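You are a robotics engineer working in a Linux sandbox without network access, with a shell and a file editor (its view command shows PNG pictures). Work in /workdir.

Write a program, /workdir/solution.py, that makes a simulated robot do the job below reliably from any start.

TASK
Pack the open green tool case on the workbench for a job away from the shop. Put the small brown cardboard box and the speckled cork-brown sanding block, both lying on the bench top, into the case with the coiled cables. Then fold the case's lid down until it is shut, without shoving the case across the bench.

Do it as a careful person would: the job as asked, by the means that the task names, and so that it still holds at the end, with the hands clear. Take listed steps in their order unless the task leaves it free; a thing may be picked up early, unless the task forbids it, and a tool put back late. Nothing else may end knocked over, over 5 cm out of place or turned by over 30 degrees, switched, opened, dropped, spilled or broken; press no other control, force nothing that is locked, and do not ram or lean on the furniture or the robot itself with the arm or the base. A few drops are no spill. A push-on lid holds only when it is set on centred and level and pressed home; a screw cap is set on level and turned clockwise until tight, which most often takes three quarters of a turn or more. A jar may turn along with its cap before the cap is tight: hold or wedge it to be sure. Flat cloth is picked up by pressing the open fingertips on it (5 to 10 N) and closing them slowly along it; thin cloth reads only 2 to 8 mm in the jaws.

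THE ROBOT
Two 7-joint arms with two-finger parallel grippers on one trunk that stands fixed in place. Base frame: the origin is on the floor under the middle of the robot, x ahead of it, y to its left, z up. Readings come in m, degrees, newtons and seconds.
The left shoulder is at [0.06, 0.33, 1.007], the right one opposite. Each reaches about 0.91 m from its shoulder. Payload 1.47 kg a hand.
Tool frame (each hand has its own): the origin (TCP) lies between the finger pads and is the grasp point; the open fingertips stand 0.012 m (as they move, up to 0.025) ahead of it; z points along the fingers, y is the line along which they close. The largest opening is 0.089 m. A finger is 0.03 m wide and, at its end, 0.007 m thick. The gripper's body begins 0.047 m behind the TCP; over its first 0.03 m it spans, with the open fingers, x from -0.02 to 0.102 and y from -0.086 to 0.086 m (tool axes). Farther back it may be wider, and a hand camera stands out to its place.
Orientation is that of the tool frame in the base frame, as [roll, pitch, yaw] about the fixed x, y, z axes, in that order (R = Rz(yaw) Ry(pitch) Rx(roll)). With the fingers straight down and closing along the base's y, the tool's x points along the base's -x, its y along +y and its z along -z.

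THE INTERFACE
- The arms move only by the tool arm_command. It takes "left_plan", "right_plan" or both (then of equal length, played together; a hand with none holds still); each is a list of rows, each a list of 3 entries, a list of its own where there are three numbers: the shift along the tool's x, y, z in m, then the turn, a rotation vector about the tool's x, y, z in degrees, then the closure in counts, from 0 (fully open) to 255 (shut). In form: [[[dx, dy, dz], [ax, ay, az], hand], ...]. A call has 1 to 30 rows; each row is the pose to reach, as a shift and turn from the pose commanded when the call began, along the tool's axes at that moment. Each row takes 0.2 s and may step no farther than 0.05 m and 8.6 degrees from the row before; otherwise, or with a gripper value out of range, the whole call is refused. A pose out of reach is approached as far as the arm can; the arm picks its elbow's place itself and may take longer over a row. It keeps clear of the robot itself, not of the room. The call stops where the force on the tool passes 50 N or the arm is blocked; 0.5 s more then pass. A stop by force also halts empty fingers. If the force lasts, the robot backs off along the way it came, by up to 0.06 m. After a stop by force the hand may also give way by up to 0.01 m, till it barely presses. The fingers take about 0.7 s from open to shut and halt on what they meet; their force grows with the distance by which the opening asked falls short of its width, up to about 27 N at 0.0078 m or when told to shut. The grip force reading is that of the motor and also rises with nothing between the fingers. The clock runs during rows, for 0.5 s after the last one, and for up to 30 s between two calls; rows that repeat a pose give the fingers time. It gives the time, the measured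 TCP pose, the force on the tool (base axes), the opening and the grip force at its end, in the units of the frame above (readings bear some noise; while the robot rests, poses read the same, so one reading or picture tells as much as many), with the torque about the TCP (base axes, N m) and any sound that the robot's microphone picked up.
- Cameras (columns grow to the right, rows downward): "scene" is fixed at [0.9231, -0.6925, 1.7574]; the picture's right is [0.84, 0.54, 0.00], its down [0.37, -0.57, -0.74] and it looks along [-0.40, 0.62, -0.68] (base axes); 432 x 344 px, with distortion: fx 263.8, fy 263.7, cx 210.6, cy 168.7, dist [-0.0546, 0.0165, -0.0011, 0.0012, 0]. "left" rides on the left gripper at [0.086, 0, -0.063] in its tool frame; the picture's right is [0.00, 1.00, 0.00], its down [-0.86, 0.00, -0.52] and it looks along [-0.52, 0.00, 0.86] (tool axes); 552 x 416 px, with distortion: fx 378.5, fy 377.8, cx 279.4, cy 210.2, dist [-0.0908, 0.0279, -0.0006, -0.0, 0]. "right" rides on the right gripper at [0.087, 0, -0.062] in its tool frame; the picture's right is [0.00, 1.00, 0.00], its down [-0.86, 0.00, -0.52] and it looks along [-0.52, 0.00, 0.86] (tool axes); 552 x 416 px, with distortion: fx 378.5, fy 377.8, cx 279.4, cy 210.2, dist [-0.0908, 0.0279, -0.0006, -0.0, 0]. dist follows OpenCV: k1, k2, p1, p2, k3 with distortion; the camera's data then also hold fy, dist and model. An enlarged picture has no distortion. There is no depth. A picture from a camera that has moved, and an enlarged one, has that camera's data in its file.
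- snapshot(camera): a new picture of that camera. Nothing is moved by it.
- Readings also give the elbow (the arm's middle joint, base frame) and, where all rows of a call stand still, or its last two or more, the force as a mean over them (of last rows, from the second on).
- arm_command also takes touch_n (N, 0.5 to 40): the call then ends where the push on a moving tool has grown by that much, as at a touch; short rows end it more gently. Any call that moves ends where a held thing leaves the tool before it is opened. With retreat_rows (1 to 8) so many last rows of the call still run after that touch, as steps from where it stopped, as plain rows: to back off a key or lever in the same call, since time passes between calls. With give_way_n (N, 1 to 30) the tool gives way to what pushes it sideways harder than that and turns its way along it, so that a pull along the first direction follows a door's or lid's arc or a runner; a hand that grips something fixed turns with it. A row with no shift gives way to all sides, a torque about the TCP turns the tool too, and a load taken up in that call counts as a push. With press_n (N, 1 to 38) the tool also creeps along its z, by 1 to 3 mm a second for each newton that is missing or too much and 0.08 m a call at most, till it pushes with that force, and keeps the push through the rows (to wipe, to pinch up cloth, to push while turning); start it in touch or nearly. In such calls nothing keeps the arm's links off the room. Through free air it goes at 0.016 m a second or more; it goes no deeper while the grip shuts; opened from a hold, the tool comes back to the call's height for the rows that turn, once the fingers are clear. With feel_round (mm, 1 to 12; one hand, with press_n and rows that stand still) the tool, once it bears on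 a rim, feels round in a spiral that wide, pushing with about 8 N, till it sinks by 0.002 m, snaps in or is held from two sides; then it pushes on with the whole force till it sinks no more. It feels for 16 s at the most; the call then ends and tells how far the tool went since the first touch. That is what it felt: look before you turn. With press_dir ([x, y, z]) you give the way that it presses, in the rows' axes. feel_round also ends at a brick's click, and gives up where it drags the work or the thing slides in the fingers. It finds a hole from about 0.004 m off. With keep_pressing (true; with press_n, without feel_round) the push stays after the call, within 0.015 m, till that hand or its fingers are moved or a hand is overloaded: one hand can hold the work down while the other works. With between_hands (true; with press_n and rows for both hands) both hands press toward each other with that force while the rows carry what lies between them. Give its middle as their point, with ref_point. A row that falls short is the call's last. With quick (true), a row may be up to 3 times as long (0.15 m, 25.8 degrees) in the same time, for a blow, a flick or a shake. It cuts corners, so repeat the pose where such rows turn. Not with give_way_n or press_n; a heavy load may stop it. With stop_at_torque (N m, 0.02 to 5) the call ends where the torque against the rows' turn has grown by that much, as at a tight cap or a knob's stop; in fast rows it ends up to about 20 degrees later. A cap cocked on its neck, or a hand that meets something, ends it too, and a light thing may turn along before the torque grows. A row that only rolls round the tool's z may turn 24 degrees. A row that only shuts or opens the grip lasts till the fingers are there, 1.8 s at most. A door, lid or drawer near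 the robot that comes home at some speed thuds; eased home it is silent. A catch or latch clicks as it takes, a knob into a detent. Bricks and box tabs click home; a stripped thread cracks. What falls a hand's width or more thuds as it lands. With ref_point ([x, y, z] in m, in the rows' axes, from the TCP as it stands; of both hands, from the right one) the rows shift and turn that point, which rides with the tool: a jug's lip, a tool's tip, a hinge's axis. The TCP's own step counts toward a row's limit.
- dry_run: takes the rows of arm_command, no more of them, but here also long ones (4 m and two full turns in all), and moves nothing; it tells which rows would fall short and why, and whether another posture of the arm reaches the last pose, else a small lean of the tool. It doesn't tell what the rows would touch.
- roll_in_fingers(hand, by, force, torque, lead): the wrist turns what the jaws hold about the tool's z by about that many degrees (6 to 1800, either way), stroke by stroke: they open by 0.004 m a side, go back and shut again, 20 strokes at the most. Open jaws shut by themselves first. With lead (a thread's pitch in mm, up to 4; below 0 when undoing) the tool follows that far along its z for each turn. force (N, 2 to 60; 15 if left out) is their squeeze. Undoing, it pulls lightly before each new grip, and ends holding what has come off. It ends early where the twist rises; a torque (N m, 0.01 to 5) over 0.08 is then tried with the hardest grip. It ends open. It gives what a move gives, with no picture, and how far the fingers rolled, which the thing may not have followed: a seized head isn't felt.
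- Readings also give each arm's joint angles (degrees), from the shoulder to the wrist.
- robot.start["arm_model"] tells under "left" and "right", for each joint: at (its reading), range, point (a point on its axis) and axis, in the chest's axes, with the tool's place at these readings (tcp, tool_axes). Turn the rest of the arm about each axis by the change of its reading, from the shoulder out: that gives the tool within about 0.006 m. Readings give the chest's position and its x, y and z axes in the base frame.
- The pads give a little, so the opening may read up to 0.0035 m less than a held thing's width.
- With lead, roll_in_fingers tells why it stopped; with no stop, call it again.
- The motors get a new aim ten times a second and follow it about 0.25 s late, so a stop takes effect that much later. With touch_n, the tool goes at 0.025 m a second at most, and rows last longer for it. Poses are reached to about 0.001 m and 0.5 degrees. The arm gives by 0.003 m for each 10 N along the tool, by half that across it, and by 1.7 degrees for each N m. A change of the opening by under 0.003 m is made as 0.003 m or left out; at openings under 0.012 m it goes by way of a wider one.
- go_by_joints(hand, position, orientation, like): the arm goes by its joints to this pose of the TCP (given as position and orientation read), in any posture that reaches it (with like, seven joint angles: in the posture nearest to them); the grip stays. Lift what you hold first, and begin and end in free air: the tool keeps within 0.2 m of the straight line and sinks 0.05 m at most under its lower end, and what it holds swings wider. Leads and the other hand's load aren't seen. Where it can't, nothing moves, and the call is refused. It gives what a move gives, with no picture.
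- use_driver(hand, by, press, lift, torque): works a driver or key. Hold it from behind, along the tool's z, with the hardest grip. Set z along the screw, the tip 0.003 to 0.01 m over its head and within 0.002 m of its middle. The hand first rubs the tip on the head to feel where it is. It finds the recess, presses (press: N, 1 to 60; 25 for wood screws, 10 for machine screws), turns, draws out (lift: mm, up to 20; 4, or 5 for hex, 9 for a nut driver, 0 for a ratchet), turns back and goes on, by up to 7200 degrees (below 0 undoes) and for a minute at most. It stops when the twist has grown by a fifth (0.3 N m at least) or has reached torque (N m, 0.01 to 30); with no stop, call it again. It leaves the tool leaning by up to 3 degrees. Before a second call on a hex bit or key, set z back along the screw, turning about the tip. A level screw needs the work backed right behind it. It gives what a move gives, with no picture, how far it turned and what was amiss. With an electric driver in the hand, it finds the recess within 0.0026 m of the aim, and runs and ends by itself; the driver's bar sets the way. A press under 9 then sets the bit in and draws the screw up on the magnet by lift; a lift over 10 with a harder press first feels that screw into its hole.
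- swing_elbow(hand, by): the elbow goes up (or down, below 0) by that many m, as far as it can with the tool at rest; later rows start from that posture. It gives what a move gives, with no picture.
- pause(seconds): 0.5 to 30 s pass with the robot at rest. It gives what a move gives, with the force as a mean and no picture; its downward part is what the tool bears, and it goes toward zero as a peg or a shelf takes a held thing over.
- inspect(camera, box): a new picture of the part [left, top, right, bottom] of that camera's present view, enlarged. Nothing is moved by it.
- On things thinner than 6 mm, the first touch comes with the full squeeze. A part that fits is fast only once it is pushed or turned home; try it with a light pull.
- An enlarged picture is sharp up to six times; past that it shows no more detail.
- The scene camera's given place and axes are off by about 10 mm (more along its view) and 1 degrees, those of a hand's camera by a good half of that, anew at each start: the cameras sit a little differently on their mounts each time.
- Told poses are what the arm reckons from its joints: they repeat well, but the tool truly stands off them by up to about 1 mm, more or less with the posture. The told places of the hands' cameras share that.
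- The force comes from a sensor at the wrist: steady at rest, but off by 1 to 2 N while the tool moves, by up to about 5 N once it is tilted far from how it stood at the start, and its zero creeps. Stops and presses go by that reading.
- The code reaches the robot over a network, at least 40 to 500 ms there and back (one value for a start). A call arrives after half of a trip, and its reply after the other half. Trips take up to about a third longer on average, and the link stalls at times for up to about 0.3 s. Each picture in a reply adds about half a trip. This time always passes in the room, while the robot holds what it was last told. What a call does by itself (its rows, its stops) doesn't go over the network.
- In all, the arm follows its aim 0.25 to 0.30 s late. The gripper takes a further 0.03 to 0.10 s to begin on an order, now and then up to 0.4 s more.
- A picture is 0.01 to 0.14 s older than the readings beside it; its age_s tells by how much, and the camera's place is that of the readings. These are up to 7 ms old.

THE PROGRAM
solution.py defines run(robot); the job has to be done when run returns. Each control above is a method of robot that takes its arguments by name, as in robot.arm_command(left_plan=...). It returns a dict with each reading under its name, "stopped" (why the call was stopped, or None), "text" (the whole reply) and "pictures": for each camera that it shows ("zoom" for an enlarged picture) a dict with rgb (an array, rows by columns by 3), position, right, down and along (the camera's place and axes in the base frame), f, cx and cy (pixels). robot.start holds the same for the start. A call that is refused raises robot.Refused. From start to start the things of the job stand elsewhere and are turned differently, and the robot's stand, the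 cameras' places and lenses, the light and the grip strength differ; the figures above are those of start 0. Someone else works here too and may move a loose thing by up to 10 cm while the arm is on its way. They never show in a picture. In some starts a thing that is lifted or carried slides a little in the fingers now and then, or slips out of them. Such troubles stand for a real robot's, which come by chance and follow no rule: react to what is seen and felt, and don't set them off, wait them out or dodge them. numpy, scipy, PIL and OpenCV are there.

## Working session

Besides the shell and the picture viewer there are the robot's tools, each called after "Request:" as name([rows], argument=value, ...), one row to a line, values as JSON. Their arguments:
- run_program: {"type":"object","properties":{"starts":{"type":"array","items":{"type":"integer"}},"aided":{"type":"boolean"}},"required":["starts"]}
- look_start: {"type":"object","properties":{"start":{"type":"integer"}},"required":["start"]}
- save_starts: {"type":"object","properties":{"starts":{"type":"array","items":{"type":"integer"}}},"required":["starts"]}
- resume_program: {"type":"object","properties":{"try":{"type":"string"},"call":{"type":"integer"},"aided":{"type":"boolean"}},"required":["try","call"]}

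Start 0 reads:
t: 0.0
left_position: [0.3054, 0.0973, 1.3279]
left_orientation: [-180.0, 0.0, 180.0]
left_contact_force: [0.0, 0.0, 0.0]
left_moment: [0.0, 0.0, 0.0]
left_width: 0.0889
left_grip_force: 0.0
left_joint angles: [34.9, -2.3, 8.0, 54.0, 0.4, 128.2, -136.9]
left_elbow: [0.0891, 0.3011, 1.302]
right_position: [0.2885, -0.1389, 1.3276]
right_orientation: [180.0, 0.0, 180.0]
right_contact_force: [0.0, 0.0, 0.0]
right_moment: [0.0, 0.0, 0.0]
right_width: 0.0889
right_grip_force: 0.0
right_joint angles: [44.5, -10.7, -3.3, 63.3, -0.7, 127.4, -139.3]
right_elbow: [0.0602, -0.3339, 1.305]
chest position: [-0.0001, -0.0, 1.0068]
chest axes: [[1.0, -0.0004, 0.0], [0.0004, 1.0, 0.0], [0.0, 0.0, 1.0]]
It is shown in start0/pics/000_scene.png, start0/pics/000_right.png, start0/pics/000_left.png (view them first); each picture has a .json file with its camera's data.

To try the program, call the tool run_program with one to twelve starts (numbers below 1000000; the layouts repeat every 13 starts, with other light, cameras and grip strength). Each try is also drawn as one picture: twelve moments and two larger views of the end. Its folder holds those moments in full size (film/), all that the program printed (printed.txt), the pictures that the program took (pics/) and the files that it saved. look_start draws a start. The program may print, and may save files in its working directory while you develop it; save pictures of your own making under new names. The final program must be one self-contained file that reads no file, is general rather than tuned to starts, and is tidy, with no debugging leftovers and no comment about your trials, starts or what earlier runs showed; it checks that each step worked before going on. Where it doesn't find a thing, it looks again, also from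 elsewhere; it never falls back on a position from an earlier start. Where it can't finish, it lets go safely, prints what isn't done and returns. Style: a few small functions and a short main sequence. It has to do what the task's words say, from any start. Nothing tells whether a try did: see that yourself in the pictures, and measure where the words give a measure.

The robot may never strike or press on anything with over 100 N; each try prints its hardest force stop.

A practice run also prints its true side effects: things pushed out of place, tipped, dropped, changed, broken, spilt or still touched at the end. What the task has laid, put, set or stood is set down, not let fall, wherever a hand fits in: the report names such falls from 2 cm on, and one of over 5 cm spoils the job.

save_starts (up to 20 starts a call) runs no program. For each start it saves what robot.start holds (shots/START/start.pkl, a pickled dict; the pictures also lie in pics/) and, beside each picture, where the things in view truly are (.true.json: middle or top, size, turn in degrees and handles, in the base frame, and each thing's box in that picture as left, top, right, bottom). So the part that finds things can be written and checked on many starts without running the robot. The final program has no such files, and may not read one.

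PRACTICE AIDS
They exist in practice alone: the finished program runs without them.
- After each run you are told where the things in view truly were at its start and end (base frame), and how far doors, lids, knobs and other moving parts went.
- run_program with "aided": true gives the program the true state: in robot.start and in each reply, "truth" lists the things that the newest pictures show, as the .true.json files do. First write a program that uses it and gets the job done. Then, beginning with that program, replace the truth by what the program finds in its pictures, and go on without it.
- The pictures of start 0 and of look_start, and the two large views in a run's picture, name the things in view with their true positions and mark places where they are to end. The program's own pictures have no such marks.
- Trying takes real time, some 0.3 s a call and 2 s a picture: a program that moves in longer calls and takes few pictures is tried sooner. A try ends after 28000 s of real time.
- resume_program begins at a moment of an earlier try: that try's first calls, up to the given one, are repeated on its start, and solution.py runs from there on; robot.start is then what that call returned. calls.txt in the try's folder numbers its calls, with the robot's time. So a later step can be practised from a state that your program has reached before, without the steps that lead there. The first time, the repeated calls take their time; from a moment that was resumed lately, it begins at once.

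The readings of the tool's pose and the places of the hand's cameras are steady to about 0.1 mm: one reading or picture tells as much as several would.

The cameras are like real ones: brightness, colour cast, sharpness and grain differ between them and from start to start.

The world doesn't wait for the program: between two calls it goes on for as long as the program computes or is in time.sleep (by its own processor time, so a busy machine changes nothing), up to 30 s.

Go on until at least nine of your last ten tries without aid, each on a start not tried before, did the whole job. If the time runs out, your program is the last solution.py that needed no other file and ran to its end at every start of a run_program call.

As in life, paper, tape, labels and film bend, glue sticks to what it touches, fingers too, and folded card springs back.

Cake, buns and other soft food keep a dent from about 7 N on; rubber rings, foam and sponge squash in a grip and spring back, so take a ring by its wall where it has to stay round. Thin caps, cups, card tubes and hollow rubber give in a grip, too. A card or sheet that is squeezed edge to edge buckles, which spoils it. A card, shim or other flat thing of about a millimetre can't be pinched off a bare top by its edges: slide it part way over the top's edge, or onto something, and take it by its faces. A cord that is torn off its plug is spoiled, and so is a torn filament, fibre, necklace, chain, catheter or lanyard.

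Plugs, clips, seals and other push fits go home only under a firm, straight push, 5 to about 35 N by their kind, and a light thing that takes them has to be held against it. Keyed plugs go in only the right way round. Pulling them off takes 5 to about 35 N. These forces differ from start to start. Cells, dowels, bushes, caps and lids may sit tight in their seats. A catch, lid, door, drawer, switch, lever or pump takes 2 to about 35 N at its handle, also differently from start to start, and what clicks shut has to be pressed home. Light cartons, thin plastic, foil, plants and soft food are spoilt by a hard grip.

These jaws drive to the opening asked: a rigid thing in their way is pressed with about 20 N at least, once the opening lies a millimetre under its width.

```bash
cd /workdir; ls -laR . | head -50; cat start0/pics/*.json
```

```text
.:
total 16
drwxr-xr-x  4 agent agent 4096 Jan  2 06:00 .
drwxr-xr-x 22 root  root  4096 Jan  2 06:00 ..
drwxr-xr-x  2 agent agent 4096 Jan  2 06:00 pics
drwxr-xr-x  3 agent agent 4096 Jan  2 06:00 start0

./pics:
total 8
drwxr-xr-x 2 agent agent 4096 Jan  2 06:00 .
drwxr-xr-x 4 agent agent 4096 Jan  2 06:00 ..

./start0:
total 12
drwxr-xr-x 3 agent agent 4096 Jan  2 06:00 .
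drwxr-xr-x 4 agent agent 4096 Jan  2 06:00 ..
drwxr-xr-x 2 agent agent 4096 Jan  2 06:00 pics

./start0/pics:
total 820
drwxr-xr-x 2 agent agent   4096 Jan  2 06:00 .
drwxr-xr-x 3 agent agent   4096 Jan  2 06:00 ..
-rw-r--r-- 1 agent agent    274 Jan  1  1970 000_left.json
-rw-r--r-- 1 agent agent 280599 Jan  1  1970 000_left.png
-rw-r--r-- 1 agent agent    273 Jan  1  1970 000_right.json
-rw-r--r-- 1 agent agent 269896 Jan  1  1970 000_right.png
-rw-r--r-- 1 agent agent    277 Jan  1  1970 000_scene.json
-rw-r--r-- 1 agent agent 263972 Jan  1  1970 000_scene.png
{"position": [0.2192, 0.0985, 1.3922], "right": [-0.0002, 1.0, -0.0019], "down": [0.8552, 0.0012, 0.5182], "along": [0.5182, -0.0014, -0.8552], "f": 378.5, "cx": 279.4, "cy": 210.2, "fy": 377.8, "dist": [-0.0908, 0.0279, -0.0006, -0.0, 0], "model": "radial", "age_s": 0.049}{"position": [0.2005, -0.139, 1.3901], "right": [-0.0007, 1.0, -0.0013], "down": [0.8559, 0.0013, 0.5172], "along": [0.5172, -0.0008, -0.8559], "f": 378.5, "cx": 279.4, "cy": 210.2, "fy": 377.8, "dist": [-0.0908, 0.0279, -0.0006, -0.0, 0], "model": "radial", "age_s": 0.04}{"position": [0.9231, -0.6925, 1.7574], "right": [0.8409, 0.5412, 0.0], "down": [0.3661, -0.5688, -0.7365], "along": [-0.3986, 0.6193, -0.6765], "f": 263.8, "cx": 210.6, "cy": 168.7, "fy": 263.7, "dist": [-0.0546, 0.0165, -0.0011, 0.0012, 0], "model": "radial", "age_s": 0.027}
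```

View /workdir/start0/pics/000_scene.png

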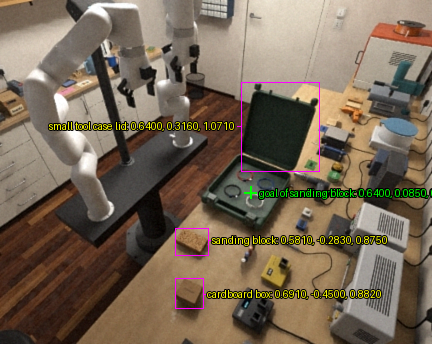

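View /workdir/start0/pics/000_right.png

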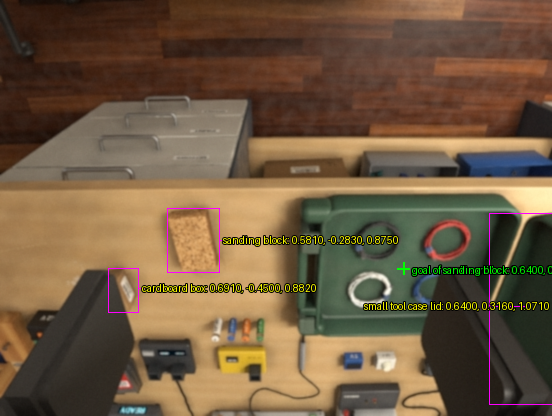

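View /workdir/start0/pics/000_left.png

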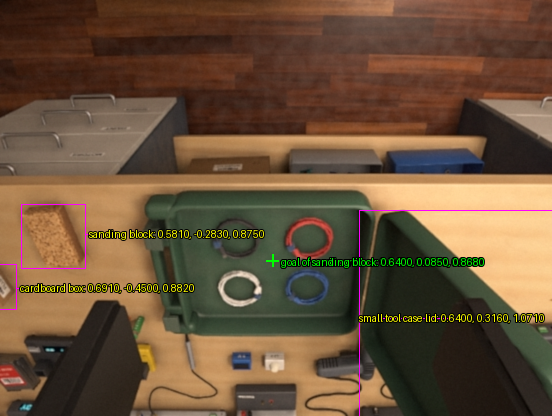

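Request:
save_starts(starts=[0,1,2,3,4,5,6,7,8,9,10,11,12])

```text
shots/0: start.pkl, pics/000_scene.true.json, pics/000_right.true.json, pics/000_left.true.json
shots/1: start.pkl, pics/000_scene.true.json, pics/000_right.true.json, pics/000_left.true.json
shots/2: start.pkl, pics/000_scene.true.json, pics/000_right.true.json, pics/000_left.true.json
shots/3: start.pkl, pics/000_scene.true.json, pics/000_right.true.json, pics/000_left.true.json
shots/4: start.pkl, pics/000_scene.true.json, pics/000_right.true.json, pics/000_left.true.json
shots/5: start.pkl, pics/000_scene.true.json, pics/000_right.true.json, pics/000_left.true.json
shots/6: start.pkl, pics/000_scene.true.json, pics/000_right.true.json, pics/000_left.true.json
shots/7: start.pkl, pics/000_scene.true.json, pics/000_right.true.json, pics/000_left.true.json
shots/8: start.pkl, pics/000_scene.true.json, pics/000_right.true.json, pics/000_left.true.json
shots/9: start.pkl, pics/000_scene.true.json, pics/000_right.true.json, pics/000_left.true.json
shots/10: start.pkl, pics/000_scene.true.json, pics/000_right.true.json, pics/000_left.true.json
shots/11: start.pkl, pics/000_scene.true.json, pics/000_right.true.json, pics/000_left.true.json
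shots/12: start.pkl, pics/000_scene.true.json, pics/000_right.true.json, pics/000_left.true.json
```

```bash
cd /workdir; ls shots/0 shots/0/pics; for i in 0 1 2; do cat shots/$i/pics/000_scene.true.json; echo; done; python3 -c "
import pickle
d=pickle.load(open('shots/0/start.pkl','rb'))
for k,v in d.items():
    if k=='pictures':
        for c,p in v.items(): print(c,{a:(b if a!='rgb' else b.shape) for a,b in p.items()})
    else: print(k,':',v)
"; nproc; free -g; python3 -V; pip list 2>/dev/null
```

```text
shots/0:
pics
start.pkl

shots/0/pics:
000_left.json
000_left.png
000_left.true.json
000_right.json
000_right.png
000_right.true.json
000_scene.json
000_scene.png
000_scene.true.json
{"time_s": 0.0, "things": [{"name": "cardboard box", "centre": [0.691, -0.45, 0.882], "size": [0.07, 0.06, 0.045], "yaw": -171.0, "tilt": 0, "foot_top_z": [0.86, 0.905], "box": [175, 278, 203, 308]}, {"name": "small tool case", "top": [0.64, 0.085, 0.868], "size": [0.245, 0.28], "yaw": 0.0}, {"name": "sanding block", "centre": [0.581, -0.283, 0.875], "size": [0.11, 0.062, 0.03], "yaw": -175.0, "tilt": 0, "foot_top_z": [0.86, 0.89], "box": [175, 228, 208, 255]}, {"name": "small tool case lid", "centre": [0.64, 0.316, 1.071], "handles": [[0.64, 0.352, 1.217]], "moves": "turns", "axis": [-1.0, 0.0, 0.0], "pivot": [0.64, 0.245, 0.914], "now": 105.0, "shut_open": [0.0, 105.0], "box": [241, 82, 319, 171]}]}
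{"time_s": 0.0, "things": [{"name": "cardboard box", "centre": [0.509, -0.327, 0.882], "size": [0.07, 0.06, 0.045], "yaw": 97.0, "tilt": 0, "foot_top_z": [0.86, 0.905], "box": [171, 235, 197, 264]}, {"name": "small tool case", "top": [0.59, 0.035, 0.868], "size": [0.245, 0.28], "yaw": 0.0}, {"name": "sanding block", "centre": [0.622, -0.442, 0.875], "size": [0.11, 0.062, 0.03], "yaw": -121.0, "tilt": 0, "foot_top_z": [0.86, 0.89], "box": [169, 276, 212, 313]}, {"name": "small tool case lid", "centre": [0.59, 0.266, 1.071], "handles": [[0.59, 0.302, 1.217]], "moves": "turns", "axis": [-1.0, 0.0, 0.0], "pivot": [0.59, 0.195, 0.914], "now": 105.0, "shut_open": [0.0, 105.0], "box": [242, 91, 323, 183]}]}
{"time_s": 0.0, "things": [{"name": "cardboard box", "centre": [0.592, -0.301, 0.882], "size": [0.07, 0.06, 0.045], "yaw": 80.0, "tilt": 0, "foot_top_z": [0.86, 0.905], "box": [97, 156, 124, 182]}, {"name": "small tool case", "top": [0.69, 0.085, 0.868], "size": [0.245, 0.28], "yaw": 0.0}, {"name": "sanding block", "centre": [0.721, -0.21, 0.875], "size": [0.11, 0.062, 0.03], "yaw": 27.0, "tilt": 0, "foot_top_z": [0.86, 0.89], "box": [96, 191, 122, 224]}, {"name": "small tool case lid", "centre": [0.69, 0.316, 1.071], "handles": [[0.69, 0.352, 1.217]], "moves": "turns", "axis": [-1.0, 0.0, 0.0], "pivot": [0.69, 0.245, 0.914], "now": 105.0, "shut_open": [0.0, 105.0], "box": [208, 186, 304, 307]}]}
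stopped : None
text : t: 0.0
left_position: [0.3054, 0.0973, 1.3279]
left_orientation: [-180.0, 0.0, 180.0]
left_contact_force: [0.0, 0.0, 0.0]
left_moment: [0.0, 0.0, 0.0]
left_width: 0.0889
left_grip_force: 0.0
left_joint angles: [34.9, -2.3, 8.0, 54.0, 0.4, 128.2, -136.9]
left_elbow: [0.0891, 0.3011, 1.302]
right_position: [0.2885, -0.1389, 1.3276]
right_orientation: [180.0, 0.0, 180.0]
right_contact_force: [0.0, 0.0, 0.0]
right_moment: [0.0, 0.0, 0.0]
right_width: 0.0889
right_grip_force: 0.0
right_joint angles: [44.5, -10.7, -3.3, 63.3, -0.7, 127.4, -139.3]
right_elbow: [0.0602, -0.3339, 1.305]
chest position: [-0.0001, -0.0, 1.0068]
chest axes: [[1.0, -0.0004, 0.0], [0.0004, 1.0, 0.0], [0.0, 0.0, 1.0]]
t : 0.0
left_position : [0.3054, 0.0973, 1.3279]
left_orientation : [-180.0, 0.0, 180.0]
left_contact_force : [0.0, 0.0, 0.0]
left_moment : [0.0, 0.0, 0.0]
left_width : 0.0889
left_grip_force : 0.0
left_joint angles : [34.9, -2.3, 8.0, 54.0, 0.4, 128.2, -136.9]
left_elbow : [0.0891, 0.3011, 1.302]
right_position : [0.2885, -0.1389, 1.3276]
right_orientation : [180.0, 0.0, 180.0]
right_contact_force : [0.0, 0.0, 0.0]
right_moment : [0.0, 0.0, 0.0]
right_width : 0.0889
right_grip_force : 0.0
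right_joint angles : [44.5, -10.7, -3.3, 63.3, -0.7, 127.4, -139.3]
right_elbow : [0.0602, -0.3339, 1.305]
chest position : [-0.0001, -0.0, 1.0068]
chest axes : [[1.0, -0.0004, 0.0], [0.0004, 1.0, 0.0], [0.0, 0.0, 1.0]]
scene {'position': array([ 0.9231, -0.6925,  1.7574]), 'right': array([0.8409, 0.5412, 0.    ]), 'down': array([ 0.3661, -0.5688, -0.7365]), 'along': array([-0.3986,  0.6193, -0.6765]), 'f': 263.8, 'cx': 210.6, 'cy': 168.7, 'fy': 263.7, 'dist': array([-0.0546,  0.0165, -0.0011,  0.0012,  0.    ]), 'model': 'radial', 'age_s': 0.027, 'rgb': (344, 432, 3)}
right {'position': array([ 0.2005, -0.139 ,  1.3901]), 'right': array([-7.0e-04,  1.0e+00, -1.3e-03]), 'down': array([0.8559, 0.0013, 0.5172]), 'along': array([ 5.172e-01, -8.000e-04, -8.559e-01]), 'f': 378.5, 'cx': 279.4, 'cy': 210.2, 'fy': 377.8, 'dist': array([-0.0908,  0.0279, -0.0006, -0.    ,  0.    ]), 'model': 'radial', 'age_s': 0.04, 'rgb': (416, 552, 3)}
left {'position': array([0.2192, 0.0985, 1.3922]), 'right': array([-2.0e-04,  1.0e+00, -1.9e-03]), 'down': array([0.8552, 0.0012, 0.5182]), 'along': array([ 0.5182, -0.0014, -0.8552]), 'f': 378.5, 'cx': 279.4, 'cy': 210.2, 'fy': 377.8, 'dist': array([-0.0908,  0.0279, -0.0006, -0.    ,  0.    ]), 'model': 'radial', 'age_s': 0.049, 'rgb': (416, 552, 3)}
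arm_model : {'left': {'at': [34.88, -2.29, 8.04, 54.03, 0.38, 128.18, -136.88], 'range': [[-175.0, 175.0], [-116.0, 118.0], [-175.0, 175.0], [-3.0, 181.0], [-175.0, 175.0], [-95.0, 178.0], [-175.0, 175.0]], 'point': [[0.06, 0.33, 0.0], [0.06, 0.33, 0.0], [0.0504, 0.3367, 0.2928], [0.0888, 0.301, 0.2948], [0.2497, 0.1493, 0.5677], [0.2497, 0.1493, 0.5677], [0.3053, 0.0973, 0.4707]], 'axis': [[0.0, 0.0, -1.0], [0.5718, 0.8204, 0.0], [0.0327, -0.0228, -0.9992], [0.6809, 0.7324, 0.0056], [-0.573, 0.5374, -0.6188], [0.6839, 0.7296, 0.0004], [-0.0008, 0.0002, 1.0]], 'slides': [False, False, False, False, False, False, False], 'tcp': [0.3054, 0.0973, 0.3209], 'tool_axes': [[-1.0, 0.0005, -0.0008], [0.0005, 1.0, -0.0002], [0.0008, -0.0002, -1.0]]}, 'right': {'at': [44.47, -10.72, -3.34, 63.28, -0.74, 127.43, -139.27], 'range': [[-175.0, 175.0], [-116.0, 118.0], [-175.0, 175.0], [-3.0, 181.0], [-175.0, 175.0], [-95.0, 178.0], [-175.0, 175.0]], 'point': [[0.06, -0.33, 0.0], [0.06, -0.33, 0.0], [0.0211, -0.3682, 0.2879], [0.06, -0.3343, 0.2976], [0.2312, -0.1884, 0.5673], [0.2312, -0.1884, 0.5673], [0.2887, -0.1388, 0.4703]], 'axis': [[0.0, 0.0, 1.0], [-0.7005, 0.7136, 0.0], [-0.1327, -0.1303, 0.9826], [-0.6585, 0.7525, 0.0108], [0.602, 0.518, 0.6076], [-0.6526, 0.7577, 0.0005], [-0.0005, 0.0003, -1.0]], 'slides': [False, False, False, False, False, False, False], 'tcp': [0.2887, -0.1387, 0.3205], 'tool_axes': [[-1.0, -0.0001, 0.0005], [-0.0001, 1.0, 0.0003], [-0.0005, 0.0003, -1.0]]}}
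2
               total        used        free      shared  buff/cache   available
Mem:               3           0           3           0           0           3
Swap:              0           0           0
Python 3.13.15
```

```bash
cd /workdir; python3 -c "
import json,pickle,numpy as np
from PIL import Image
for i in range(13):
    t=json.load(open(f'shots/{i}/pics/000_scene.true.json'))
    d=pickle.load(open(f'shots/{i}/start.pkl','rb'))
    print(i, d['left_position'],d['right_position'],d['chest position'], d['pictures']['scene']['position'], d['left_orientation'],d['right_orientation'])
    for th in t['things']:
        print('   ',{k:v for k,v in th.items() if k not in('box','moves','tilt')})
for cam in ['scene','left','right']:
    ims=[Image.open(f'shots/{i}/pics/000_{cam}.png') for i in range(13)]
    print([im.size for im in ims])
    w=max(im.size[0] for im in ims);h=max(im.size[1] for im in ims)
    M=Image.new('RGB',(w*4,h*4))
    for i,im in enumerate(ims): M.paste(im,((i%4)*w,(i//4)*h))
    M.save(f'pics/m_{cam}.png')
"; python3 -c "import cv2,scipy,numpy;print(cv2.__version__,scipy.__version__,numpy.__version__)"
```

```text
0 [0.3054, 0.0973, 1.3279] [0.2885, -0.1389, 1.3276] [-0.0001, -0.0, 1.0068] [ 0.9231 -0.6925  1.7574] [-180.0, 0.0, 180.0] [180.0, 0.0, 180.0]
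    {'name': 'cardboard box', 'centre': [0.691, -0.45, 0.882], 'size': [0.07, 0.06, 0.045], 'yaw': -171.0, 'foot_top_z': [0.86, 0.905]}
    {'name': 'small tool case', 'top': [0.64, 0.085, 0.868], 'size': [0.245, 0.28], 'yaw': 0.0}
    {'name': 'sanding block', 'centre': [0.581, -0.283, 0.875], 'size': [0.11, 0.062, 0.03], 'yaw': -175.0, 'foot_top_z': [0.86, 0.89]}
    {'name': 'small tool case lid', 'centre': [0.64, 0.316, 1.071], 'handles': [[0.64, 0.352, 1.217]], 'axis': [-1.0, 0.0, 0.0], 'pivot': [0.64, 0.245, 0.914], 'now': 105.0, 'shut_open': [0.0, 105.0]}
1 [0.3157, 0.0531, 1.3279] [0.2755, -0.1631, 1.328] [-0.0001, -0.0, 1.0069] [ 0.9198 -0.7946  1.6189] [-180.0, 0.0, 179.9] [180.0, 0.1, -180.0]
    {'name': 'cardboard box', 'centre': [0.509, -0.327, 0.882], 'size': [0.07, 0.06, 0.045], 'yaw': 97.0, 'foot_top_z': [0.86, 0.905]}
    {'name': 'small tool case', 'top': [0.59, 0.035, 0.868], 'size': [0.245, 0.28], 'yaw': 0.0}
    {'name': 'sanding block', 'centre': [0.622, -0.442, 0.875], 'size': [0.11, 0.062, 0.03], 'yaw': -121.0, 'foot_top_z': [0.86, 0.89]}
    {'name': 'small tool case lid', 'centre': [0.59, 0.266, 1.071], 'handles': [[0.59, 0.302, 1.217]], 'axis': [-1.0, 0.0, 0.0], 'pivot': [0.59, 0.195, 0.914], 'now': 105.0, 'shut_open': [0.0, 105.0]}
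2 [0.288, 0.1399, 1.3281] [0.2948, -0.1253, 1.328] [0.0, -0.0001, 1.0071] [0.9661 0.3465 1.9058] [-179.9, 0.1, 179.9] [179.9, 0.1, 179.8]
    {'name': 'cardboard box', 'centre': [0.592, -0.301, 0.882], 'size': [0.07, 0.06, 0.045], 'yaw': 80.0, 'foot_top_z': [0.86, 0.905]}
    {'name': 'small tool case', 'top': [0.69, 0.085, 0.868], 'size': [0.245, 0.28], 'yaw': 0.0}
    {'name': 'sanding block', 'centre': [0.721, -0.21, 0.875], 'size': [0.11, 0.062, 0.03], 'yaw': 27.0, 'foot_top_z': [0.86, 0.89]}
    {'name': 'small tool case lid', 'centre': [0.69, 0.316, 1.071], 'handles': [[0.69, 0.352, 1.217]], 'axis': [-1.0, 0.0, 0.0], 'pivot': [0.69, 0.245, 0.914], 'now': 105.0, 'shut_open': [0.0, 105.0]}
3 [0.2986, 0.1163, 1.3271] [0.2988, -0.1163, 1.3276] [-0.0001, 0.0002, 1.0069] [0.9444 0.3341 1.915 ] [179.9, 0.0, 179.9] [180.0, 0.0, 179.9]
    {'name': 'cardboard box', 'centre': [0.601, -0.196, 0.882], 'size': [0.07, 0.06, 0.045], 'yaw': -170.0, 'foot_top_z': [0.86, 0.905]}
    {'name': 'small tool case', 'top': [0.64, 0.085, 0.868], 'size': [0.245, 0.28], 'yaw': 0.0}
    {'name': 'sanding block', 'centre': [0.659, -0.341, 0.875], 'size': [0.11, 0.062, 0.03], 'yaw': 91.0, 'foot_top_z': [0.86, 0.89]}
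    {'name': 'small tool case lid', 'centre': [0.64, 0.316, 1.071], 'handles': [[0.64, 0.352, 1.217]], 'axis': [-1.0, 0.0, 0.0], 'pivot': [0.64, 0.245, 0.914], 'now': 105.0, 'shut_open': [0.0, 105.0]}
4 [0.3115, 0.076, 1.3276] [0.2848, -0.1467, 1.3278] [0.0, -0.0, 1.0071] [0.737  0.7306 1.6641] [180.0, 0.1, 179.9] [180.0, 0.0, -180.0]
    {'name': 'cardboard box', 'centre': [0.574, -0.186, 0.882], 'size': [0.07, 0.06, 0.045], 'yaw': 29.0, 'foot_top_z': [0.86, 0.905]}
    {'name': 'small tool case', 'top': [0.64, 0.085, 0.868], 'size': [0.245, 0.28], 'yaw': 0.0}
    {'name': 'sanding block', 'centre': [0.63, -0.474, 0.875], 'size': [0.11, 0.062, 0.03], 'yaw': 33.0, 'foot_top_z': [0.86, 0.89]}
    {'name': 'small tool case lid', 'centre': [0.64, 0.316, 1.071], 'handles': [[0.64, 0.352, 1.217]], 'axis': [-1.0, 0.0, 0.0], 'pivot': [0.64, 0.245, 0.914], 'now': 105.0, 'shut_open': [0.0, 105.0]}
5 [0.2967, 0.1211, 1.3278] [0.2917, -0.1329, 1.3276] [-0.0001, 0.0, 1.007] [ 1.1178 -0.4395  1.7483] [-180.0, 0.0, -180.0] [-180.0, 0.0, 179.9]
    {'name': 'cardboard box', 'centre': [0.614, -0.393, 0.882], 'size': [0.07, 0.06, 0.045], 'yaw': 127.0, 'foot_top_z': [0.86, 0.905]}
    {'name': 'small tool case', 'top': [0.59, 0.085, 0.868], 'size': [0.245, 0.28], 'yaw': 0.0}
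    {'name': 'sanding block', 'centre': [0.66, -0.208, 0.875], 'size': [0.11, 0.062, 0.03], 'yaw': 59.0, 'foot_top_z': [0.86, 0.89]}
    {'name': 'small tool case lid', 'centre': [0.59, 0.316, 1.071], 'handles': [[0.59, 0.352, 1.217]], 'axis': [-1.0, 0.0, 0.0], 'pivot': [0.59, 0.245, 0.914], 'now': 105.0, 'shut_open': [0.0, 105.0]}
6 [0.312, 0.0749, 1.3277] [0.2699, -0.173, 1.3275] [0.0001, -0.0001, 1.007] [ 0.9616 -0.569   1.796 ] [-180.0, 0.1, -180.0] [-180.0, 0.0, -180.0]
    {'name': 'cardboard box', 'centre': [0.585, -0.33, 0.882], 'size': [0.07, 0.06, 0.045], 'yaw': 122.0, 'foot_top_z': [0.86, 0.905]}
    {'name': 'small tool case', 'top': [0.64, 0.085, 0.868], 'size': [0.245, 0.28], 'yaw': 0.0}
    {'name': 'sanding block', 'centre': [0.684, -0.372, 0.875], 'size': [0.11, 0.062, 0.03], 'yaw': -84.0, 'foot_top_z': [0.86, 0.89]}
    {'name': 'small tool case lid', 'centre': [0.64, 0.316, 1.071], 'handles': [[0.64, 0.352, 1.217]], 'axis': [-1.0, 0.0, 0.0], 'pivot': [0.64, 0.245, 0.914], 'now': 105.0, 'shut_open': [0.0, 105.0]}
7 [0.3035, 0.1027, 1.3276] [0.2524, -0.1978, 1.328] [0.0001, 0.0001, 1.0069] [ 0.7078 -0.6634  1.868 ] [-180.0, 0.0, -180.0] [-180.0, 0.1, -180.0]
    {'name': 'cardboard box', 'centre': [0.685, -0.436, 0.882], 'size': [0.07, 0.06, 0.045], 'yaw': -29.0, 'foot_top_z': [0.86, 0.905]}
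    {'name': 'small tool case', 'top': [0.64, 0.035, 0.868], 'size': [0.245, 0.28], 'yaw': 0.0}
    {'name': 'sanding block', 'centre': [0.533, -0.43, 0.875], 'size': [0.11, 0.062, 0.03], 'yaw': 103.0, 'foot_top_z': [0.86, 0.89]}
    {'name': 'small tool case lid', 'centre': [0.64, 0.266, 1.071], 'handles': [[0.64, 0.302, 1.217]], 'axis': [-1.0, 0.0, 0.0], 'pivot': [0.64, 0.195, 0.914], 'now': 105.0, 'shut_open': [0.0, 105.0]}
8 [0.3033, 0.1033, 1.3277] [0.2621, -0.1842, 1.3278] [0.0, 0.0001, 1.0069] [ 0.2525 -0.6094  1.9056] [-180.0, 0.0, 179.9] [-180.0, 0.0, 179.9]
    {'name': 'cardboard box', 'centre': [0.683, -0.293, 0.882], 'size': [0.07, 0.06, 0.045], 'yaw': 90.0, 'foot_top_z': [0.86, 0.905]}
    {'name': 'small tool case', 'top': [0.64, 0.035, 0.868], 'size': [0.245, 0.28], 'yaw': 0.0}
    {'name': 'sanding block', 'centre': [0.747, -0.433, 0.875], 'size': [0.11, 0.062, 0.03], 'yaw': -149.0, 'foot_top_z': [0.86, 0.89]}
    {'name': 'small tool case lid', 'centre': [0.64, 0.266, 1.071], 'handles': [[0.64, 0.302, 1.217]], 'axis': [-1.0, 0.0, 0.0], 'pivot': [0.64, 0.195, 0.914], 'now': 105.0, 'shut_open': [0.0, 105.0]}
9 [0.2778, 0.1595, 1.3281] [0.3013, -0.1098, 1.3275] [-0.0001, -0.0, 1.007] [ 0.6073 -0.5374  1.9215] [180.0, 0.0, 180.0] [180.0, 0.0, 179.9]
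    {'name': 'cardboard box', 'centre': [0.672, -0.335, 0.882], 'size': [0.07, 0.06, 0.045], 'yaw': 137.0, 'foot_top_z': [0.86, 0.905]}
    {'name': 'small tool case', 'top': [0.59, 0.135, 0.868], 'size': [0.245, 0.28], 'yaw': 0.0}
    {'name': 'sanding block', 'centre': [0.487, -0.169, 0.875], 'size': [0.11, 0.062, 0.03], 'yaw': -89.0, 'foot_top_z': [0.86, 0.89]}
    {'name': 'small tool case lid', 'centre': [0.59, 0.366, 1.071], 'handles': [[0.59, 0.402, 1.217]], 'axis': [-1.0, 0.0, 0.0], 'pivot': [0.59, 0.295, 0.914], 'now': 105.0, 'shut_open': [0.0, 105.0]}
10 [0.297, 0.1207, 1.3277] [0.2944, -0.1266, 1.3275] [-0.0, 0.0, 1.0068] [ 0.5797 -0.8072  1.6907] [180.0, 0.0, -180.0] [180.0, 0.0, -180.0]
    {'name': 'cardboard box', 'centre': [0.607, -0.406, 0.882], 'size': [0.07, 0.06, 0.045], 'yaw': -178.0, 'foot_top_z': [0.86, 0.905]}
    {'name': 'small tool case', 'top': [0.59, 0.085, 0.868], 'size': [0.245, 0.28], 'yaw': 0.0}
    {'name': 'sanding block', 'centre': [0.551, -0.213, 0.875], 'size': [0.11, 0.062, 0.03], 'yaw': -60.0, 'foot_top_z': [0.86, 0.89]}
    {'name': 'small tool case lid', 'centre': [0.59, 0.316, 1.071], 'handles': [[0.59, 0.352, 1.217]], 'axis': [-1.0, 0.0, 0.0], 'pivot': [0.59, 0.245, 0.914], 'now': 105.0, 'shut_open': [0.0, 105.0]}
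11 [0.2912, 0.1334, 1.3274] [0.2945, -0.125, 1.3279] [-0.0002, 0.0, 1.0069] [ 0.534  -0.6556  1.8973] [179.9, -0.1, -179.9] [180.0, 0.0, -180.0]
    {'name': 'cardboard box', 'centre': [0.594, -0.144, 0.882], 'size': [0.07, 0.06, 0.045], 'yaw': 117.0, 'foot_top_z': [0.86, 0.905]}
    {'name': 'small tool case', 'top': [0.64, 0.135, 0.868], 'size': [0.245, 0.28], 'yaw': 0.0}
    {'name': 'sanding block', 'centre': [0.656, -0.399, 0.875], 'size': [0.11, 0.062, 0.03], 'yaw': 18.0, 'foot_top_z': [0.86, 0.89]}
    {'name': 'small tool case lid', 'centre': [0.64, 0.366, 1.071], 'handles': [[0.64, 0.402, 1.217]], 'axis': [-1.0, 0.0, 0.0], 'pivot': [0.64, 0.295, 0.914], 'now': 105.0, 'shut_open': [0.0, 105.0]}
12 [0.2936, 0.1268, 1.328] [0.286, -0.144, 1.3281] [-0.0001, 0.0, 1.0071] [ 0.6545 -0.697   1.8337] [180.0, -0.1, -179.9] [179.9, 0.1, -180.0]
    {'name': 'cardboard box', 'centre': [0.681, -0.231, 0.882], 'size': [0.07, 0.06, 0.045], 'yaw': -173.0, 'foot_top_z': [0.86, 0.905]}
    {'name': 'small tool case', 'top': [0.64, 0.085, 0.868], 'size': [0.245, 0.28], 'yaw': 0.0}
    {'name': 'sanding block', 'centre': [0.577, -0.388, 0.875], 'size': [0.11, 0.062, 0.03], 'yaw': -59.0, 'foot_top_z': [0.86, 0.89]}
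    {'name': 'small tool case lid', 'centre': [0.64, 0.316, 1.071], 'handles': [[0.64, 0.352, 1.217]], 'axis': [-1.0, 0.0, 0.0], 'pivot': [0.64, 0.245, 0.914], 'now': 105.0, 'shut_open': [0.0, 105.0]}
[(432, 344), (432, 344), (432, 344), (432, 344), (432, 344), (432, 344), (432, 344), (432, 344), (432, 344), (432, 344), (432, 344), (432, 344), (432, 344)]
[(552, 416), (552, 416), (552, 416), (552, 416), (552, 416), (552, 416), (552, 416), (552, 416), (552, 416), (552, 416), (552, 416), (552, 416), (552, 416)]
[(552, 416), (552, 416), (552, 416), (552, 416), (552, 416), (552, 416), (552, 416), (552, 416), (552, 416), (552, 416), (552, 416), (552, 416), (552, 416)]
4.12.0 1.16.1 2.3.5
```

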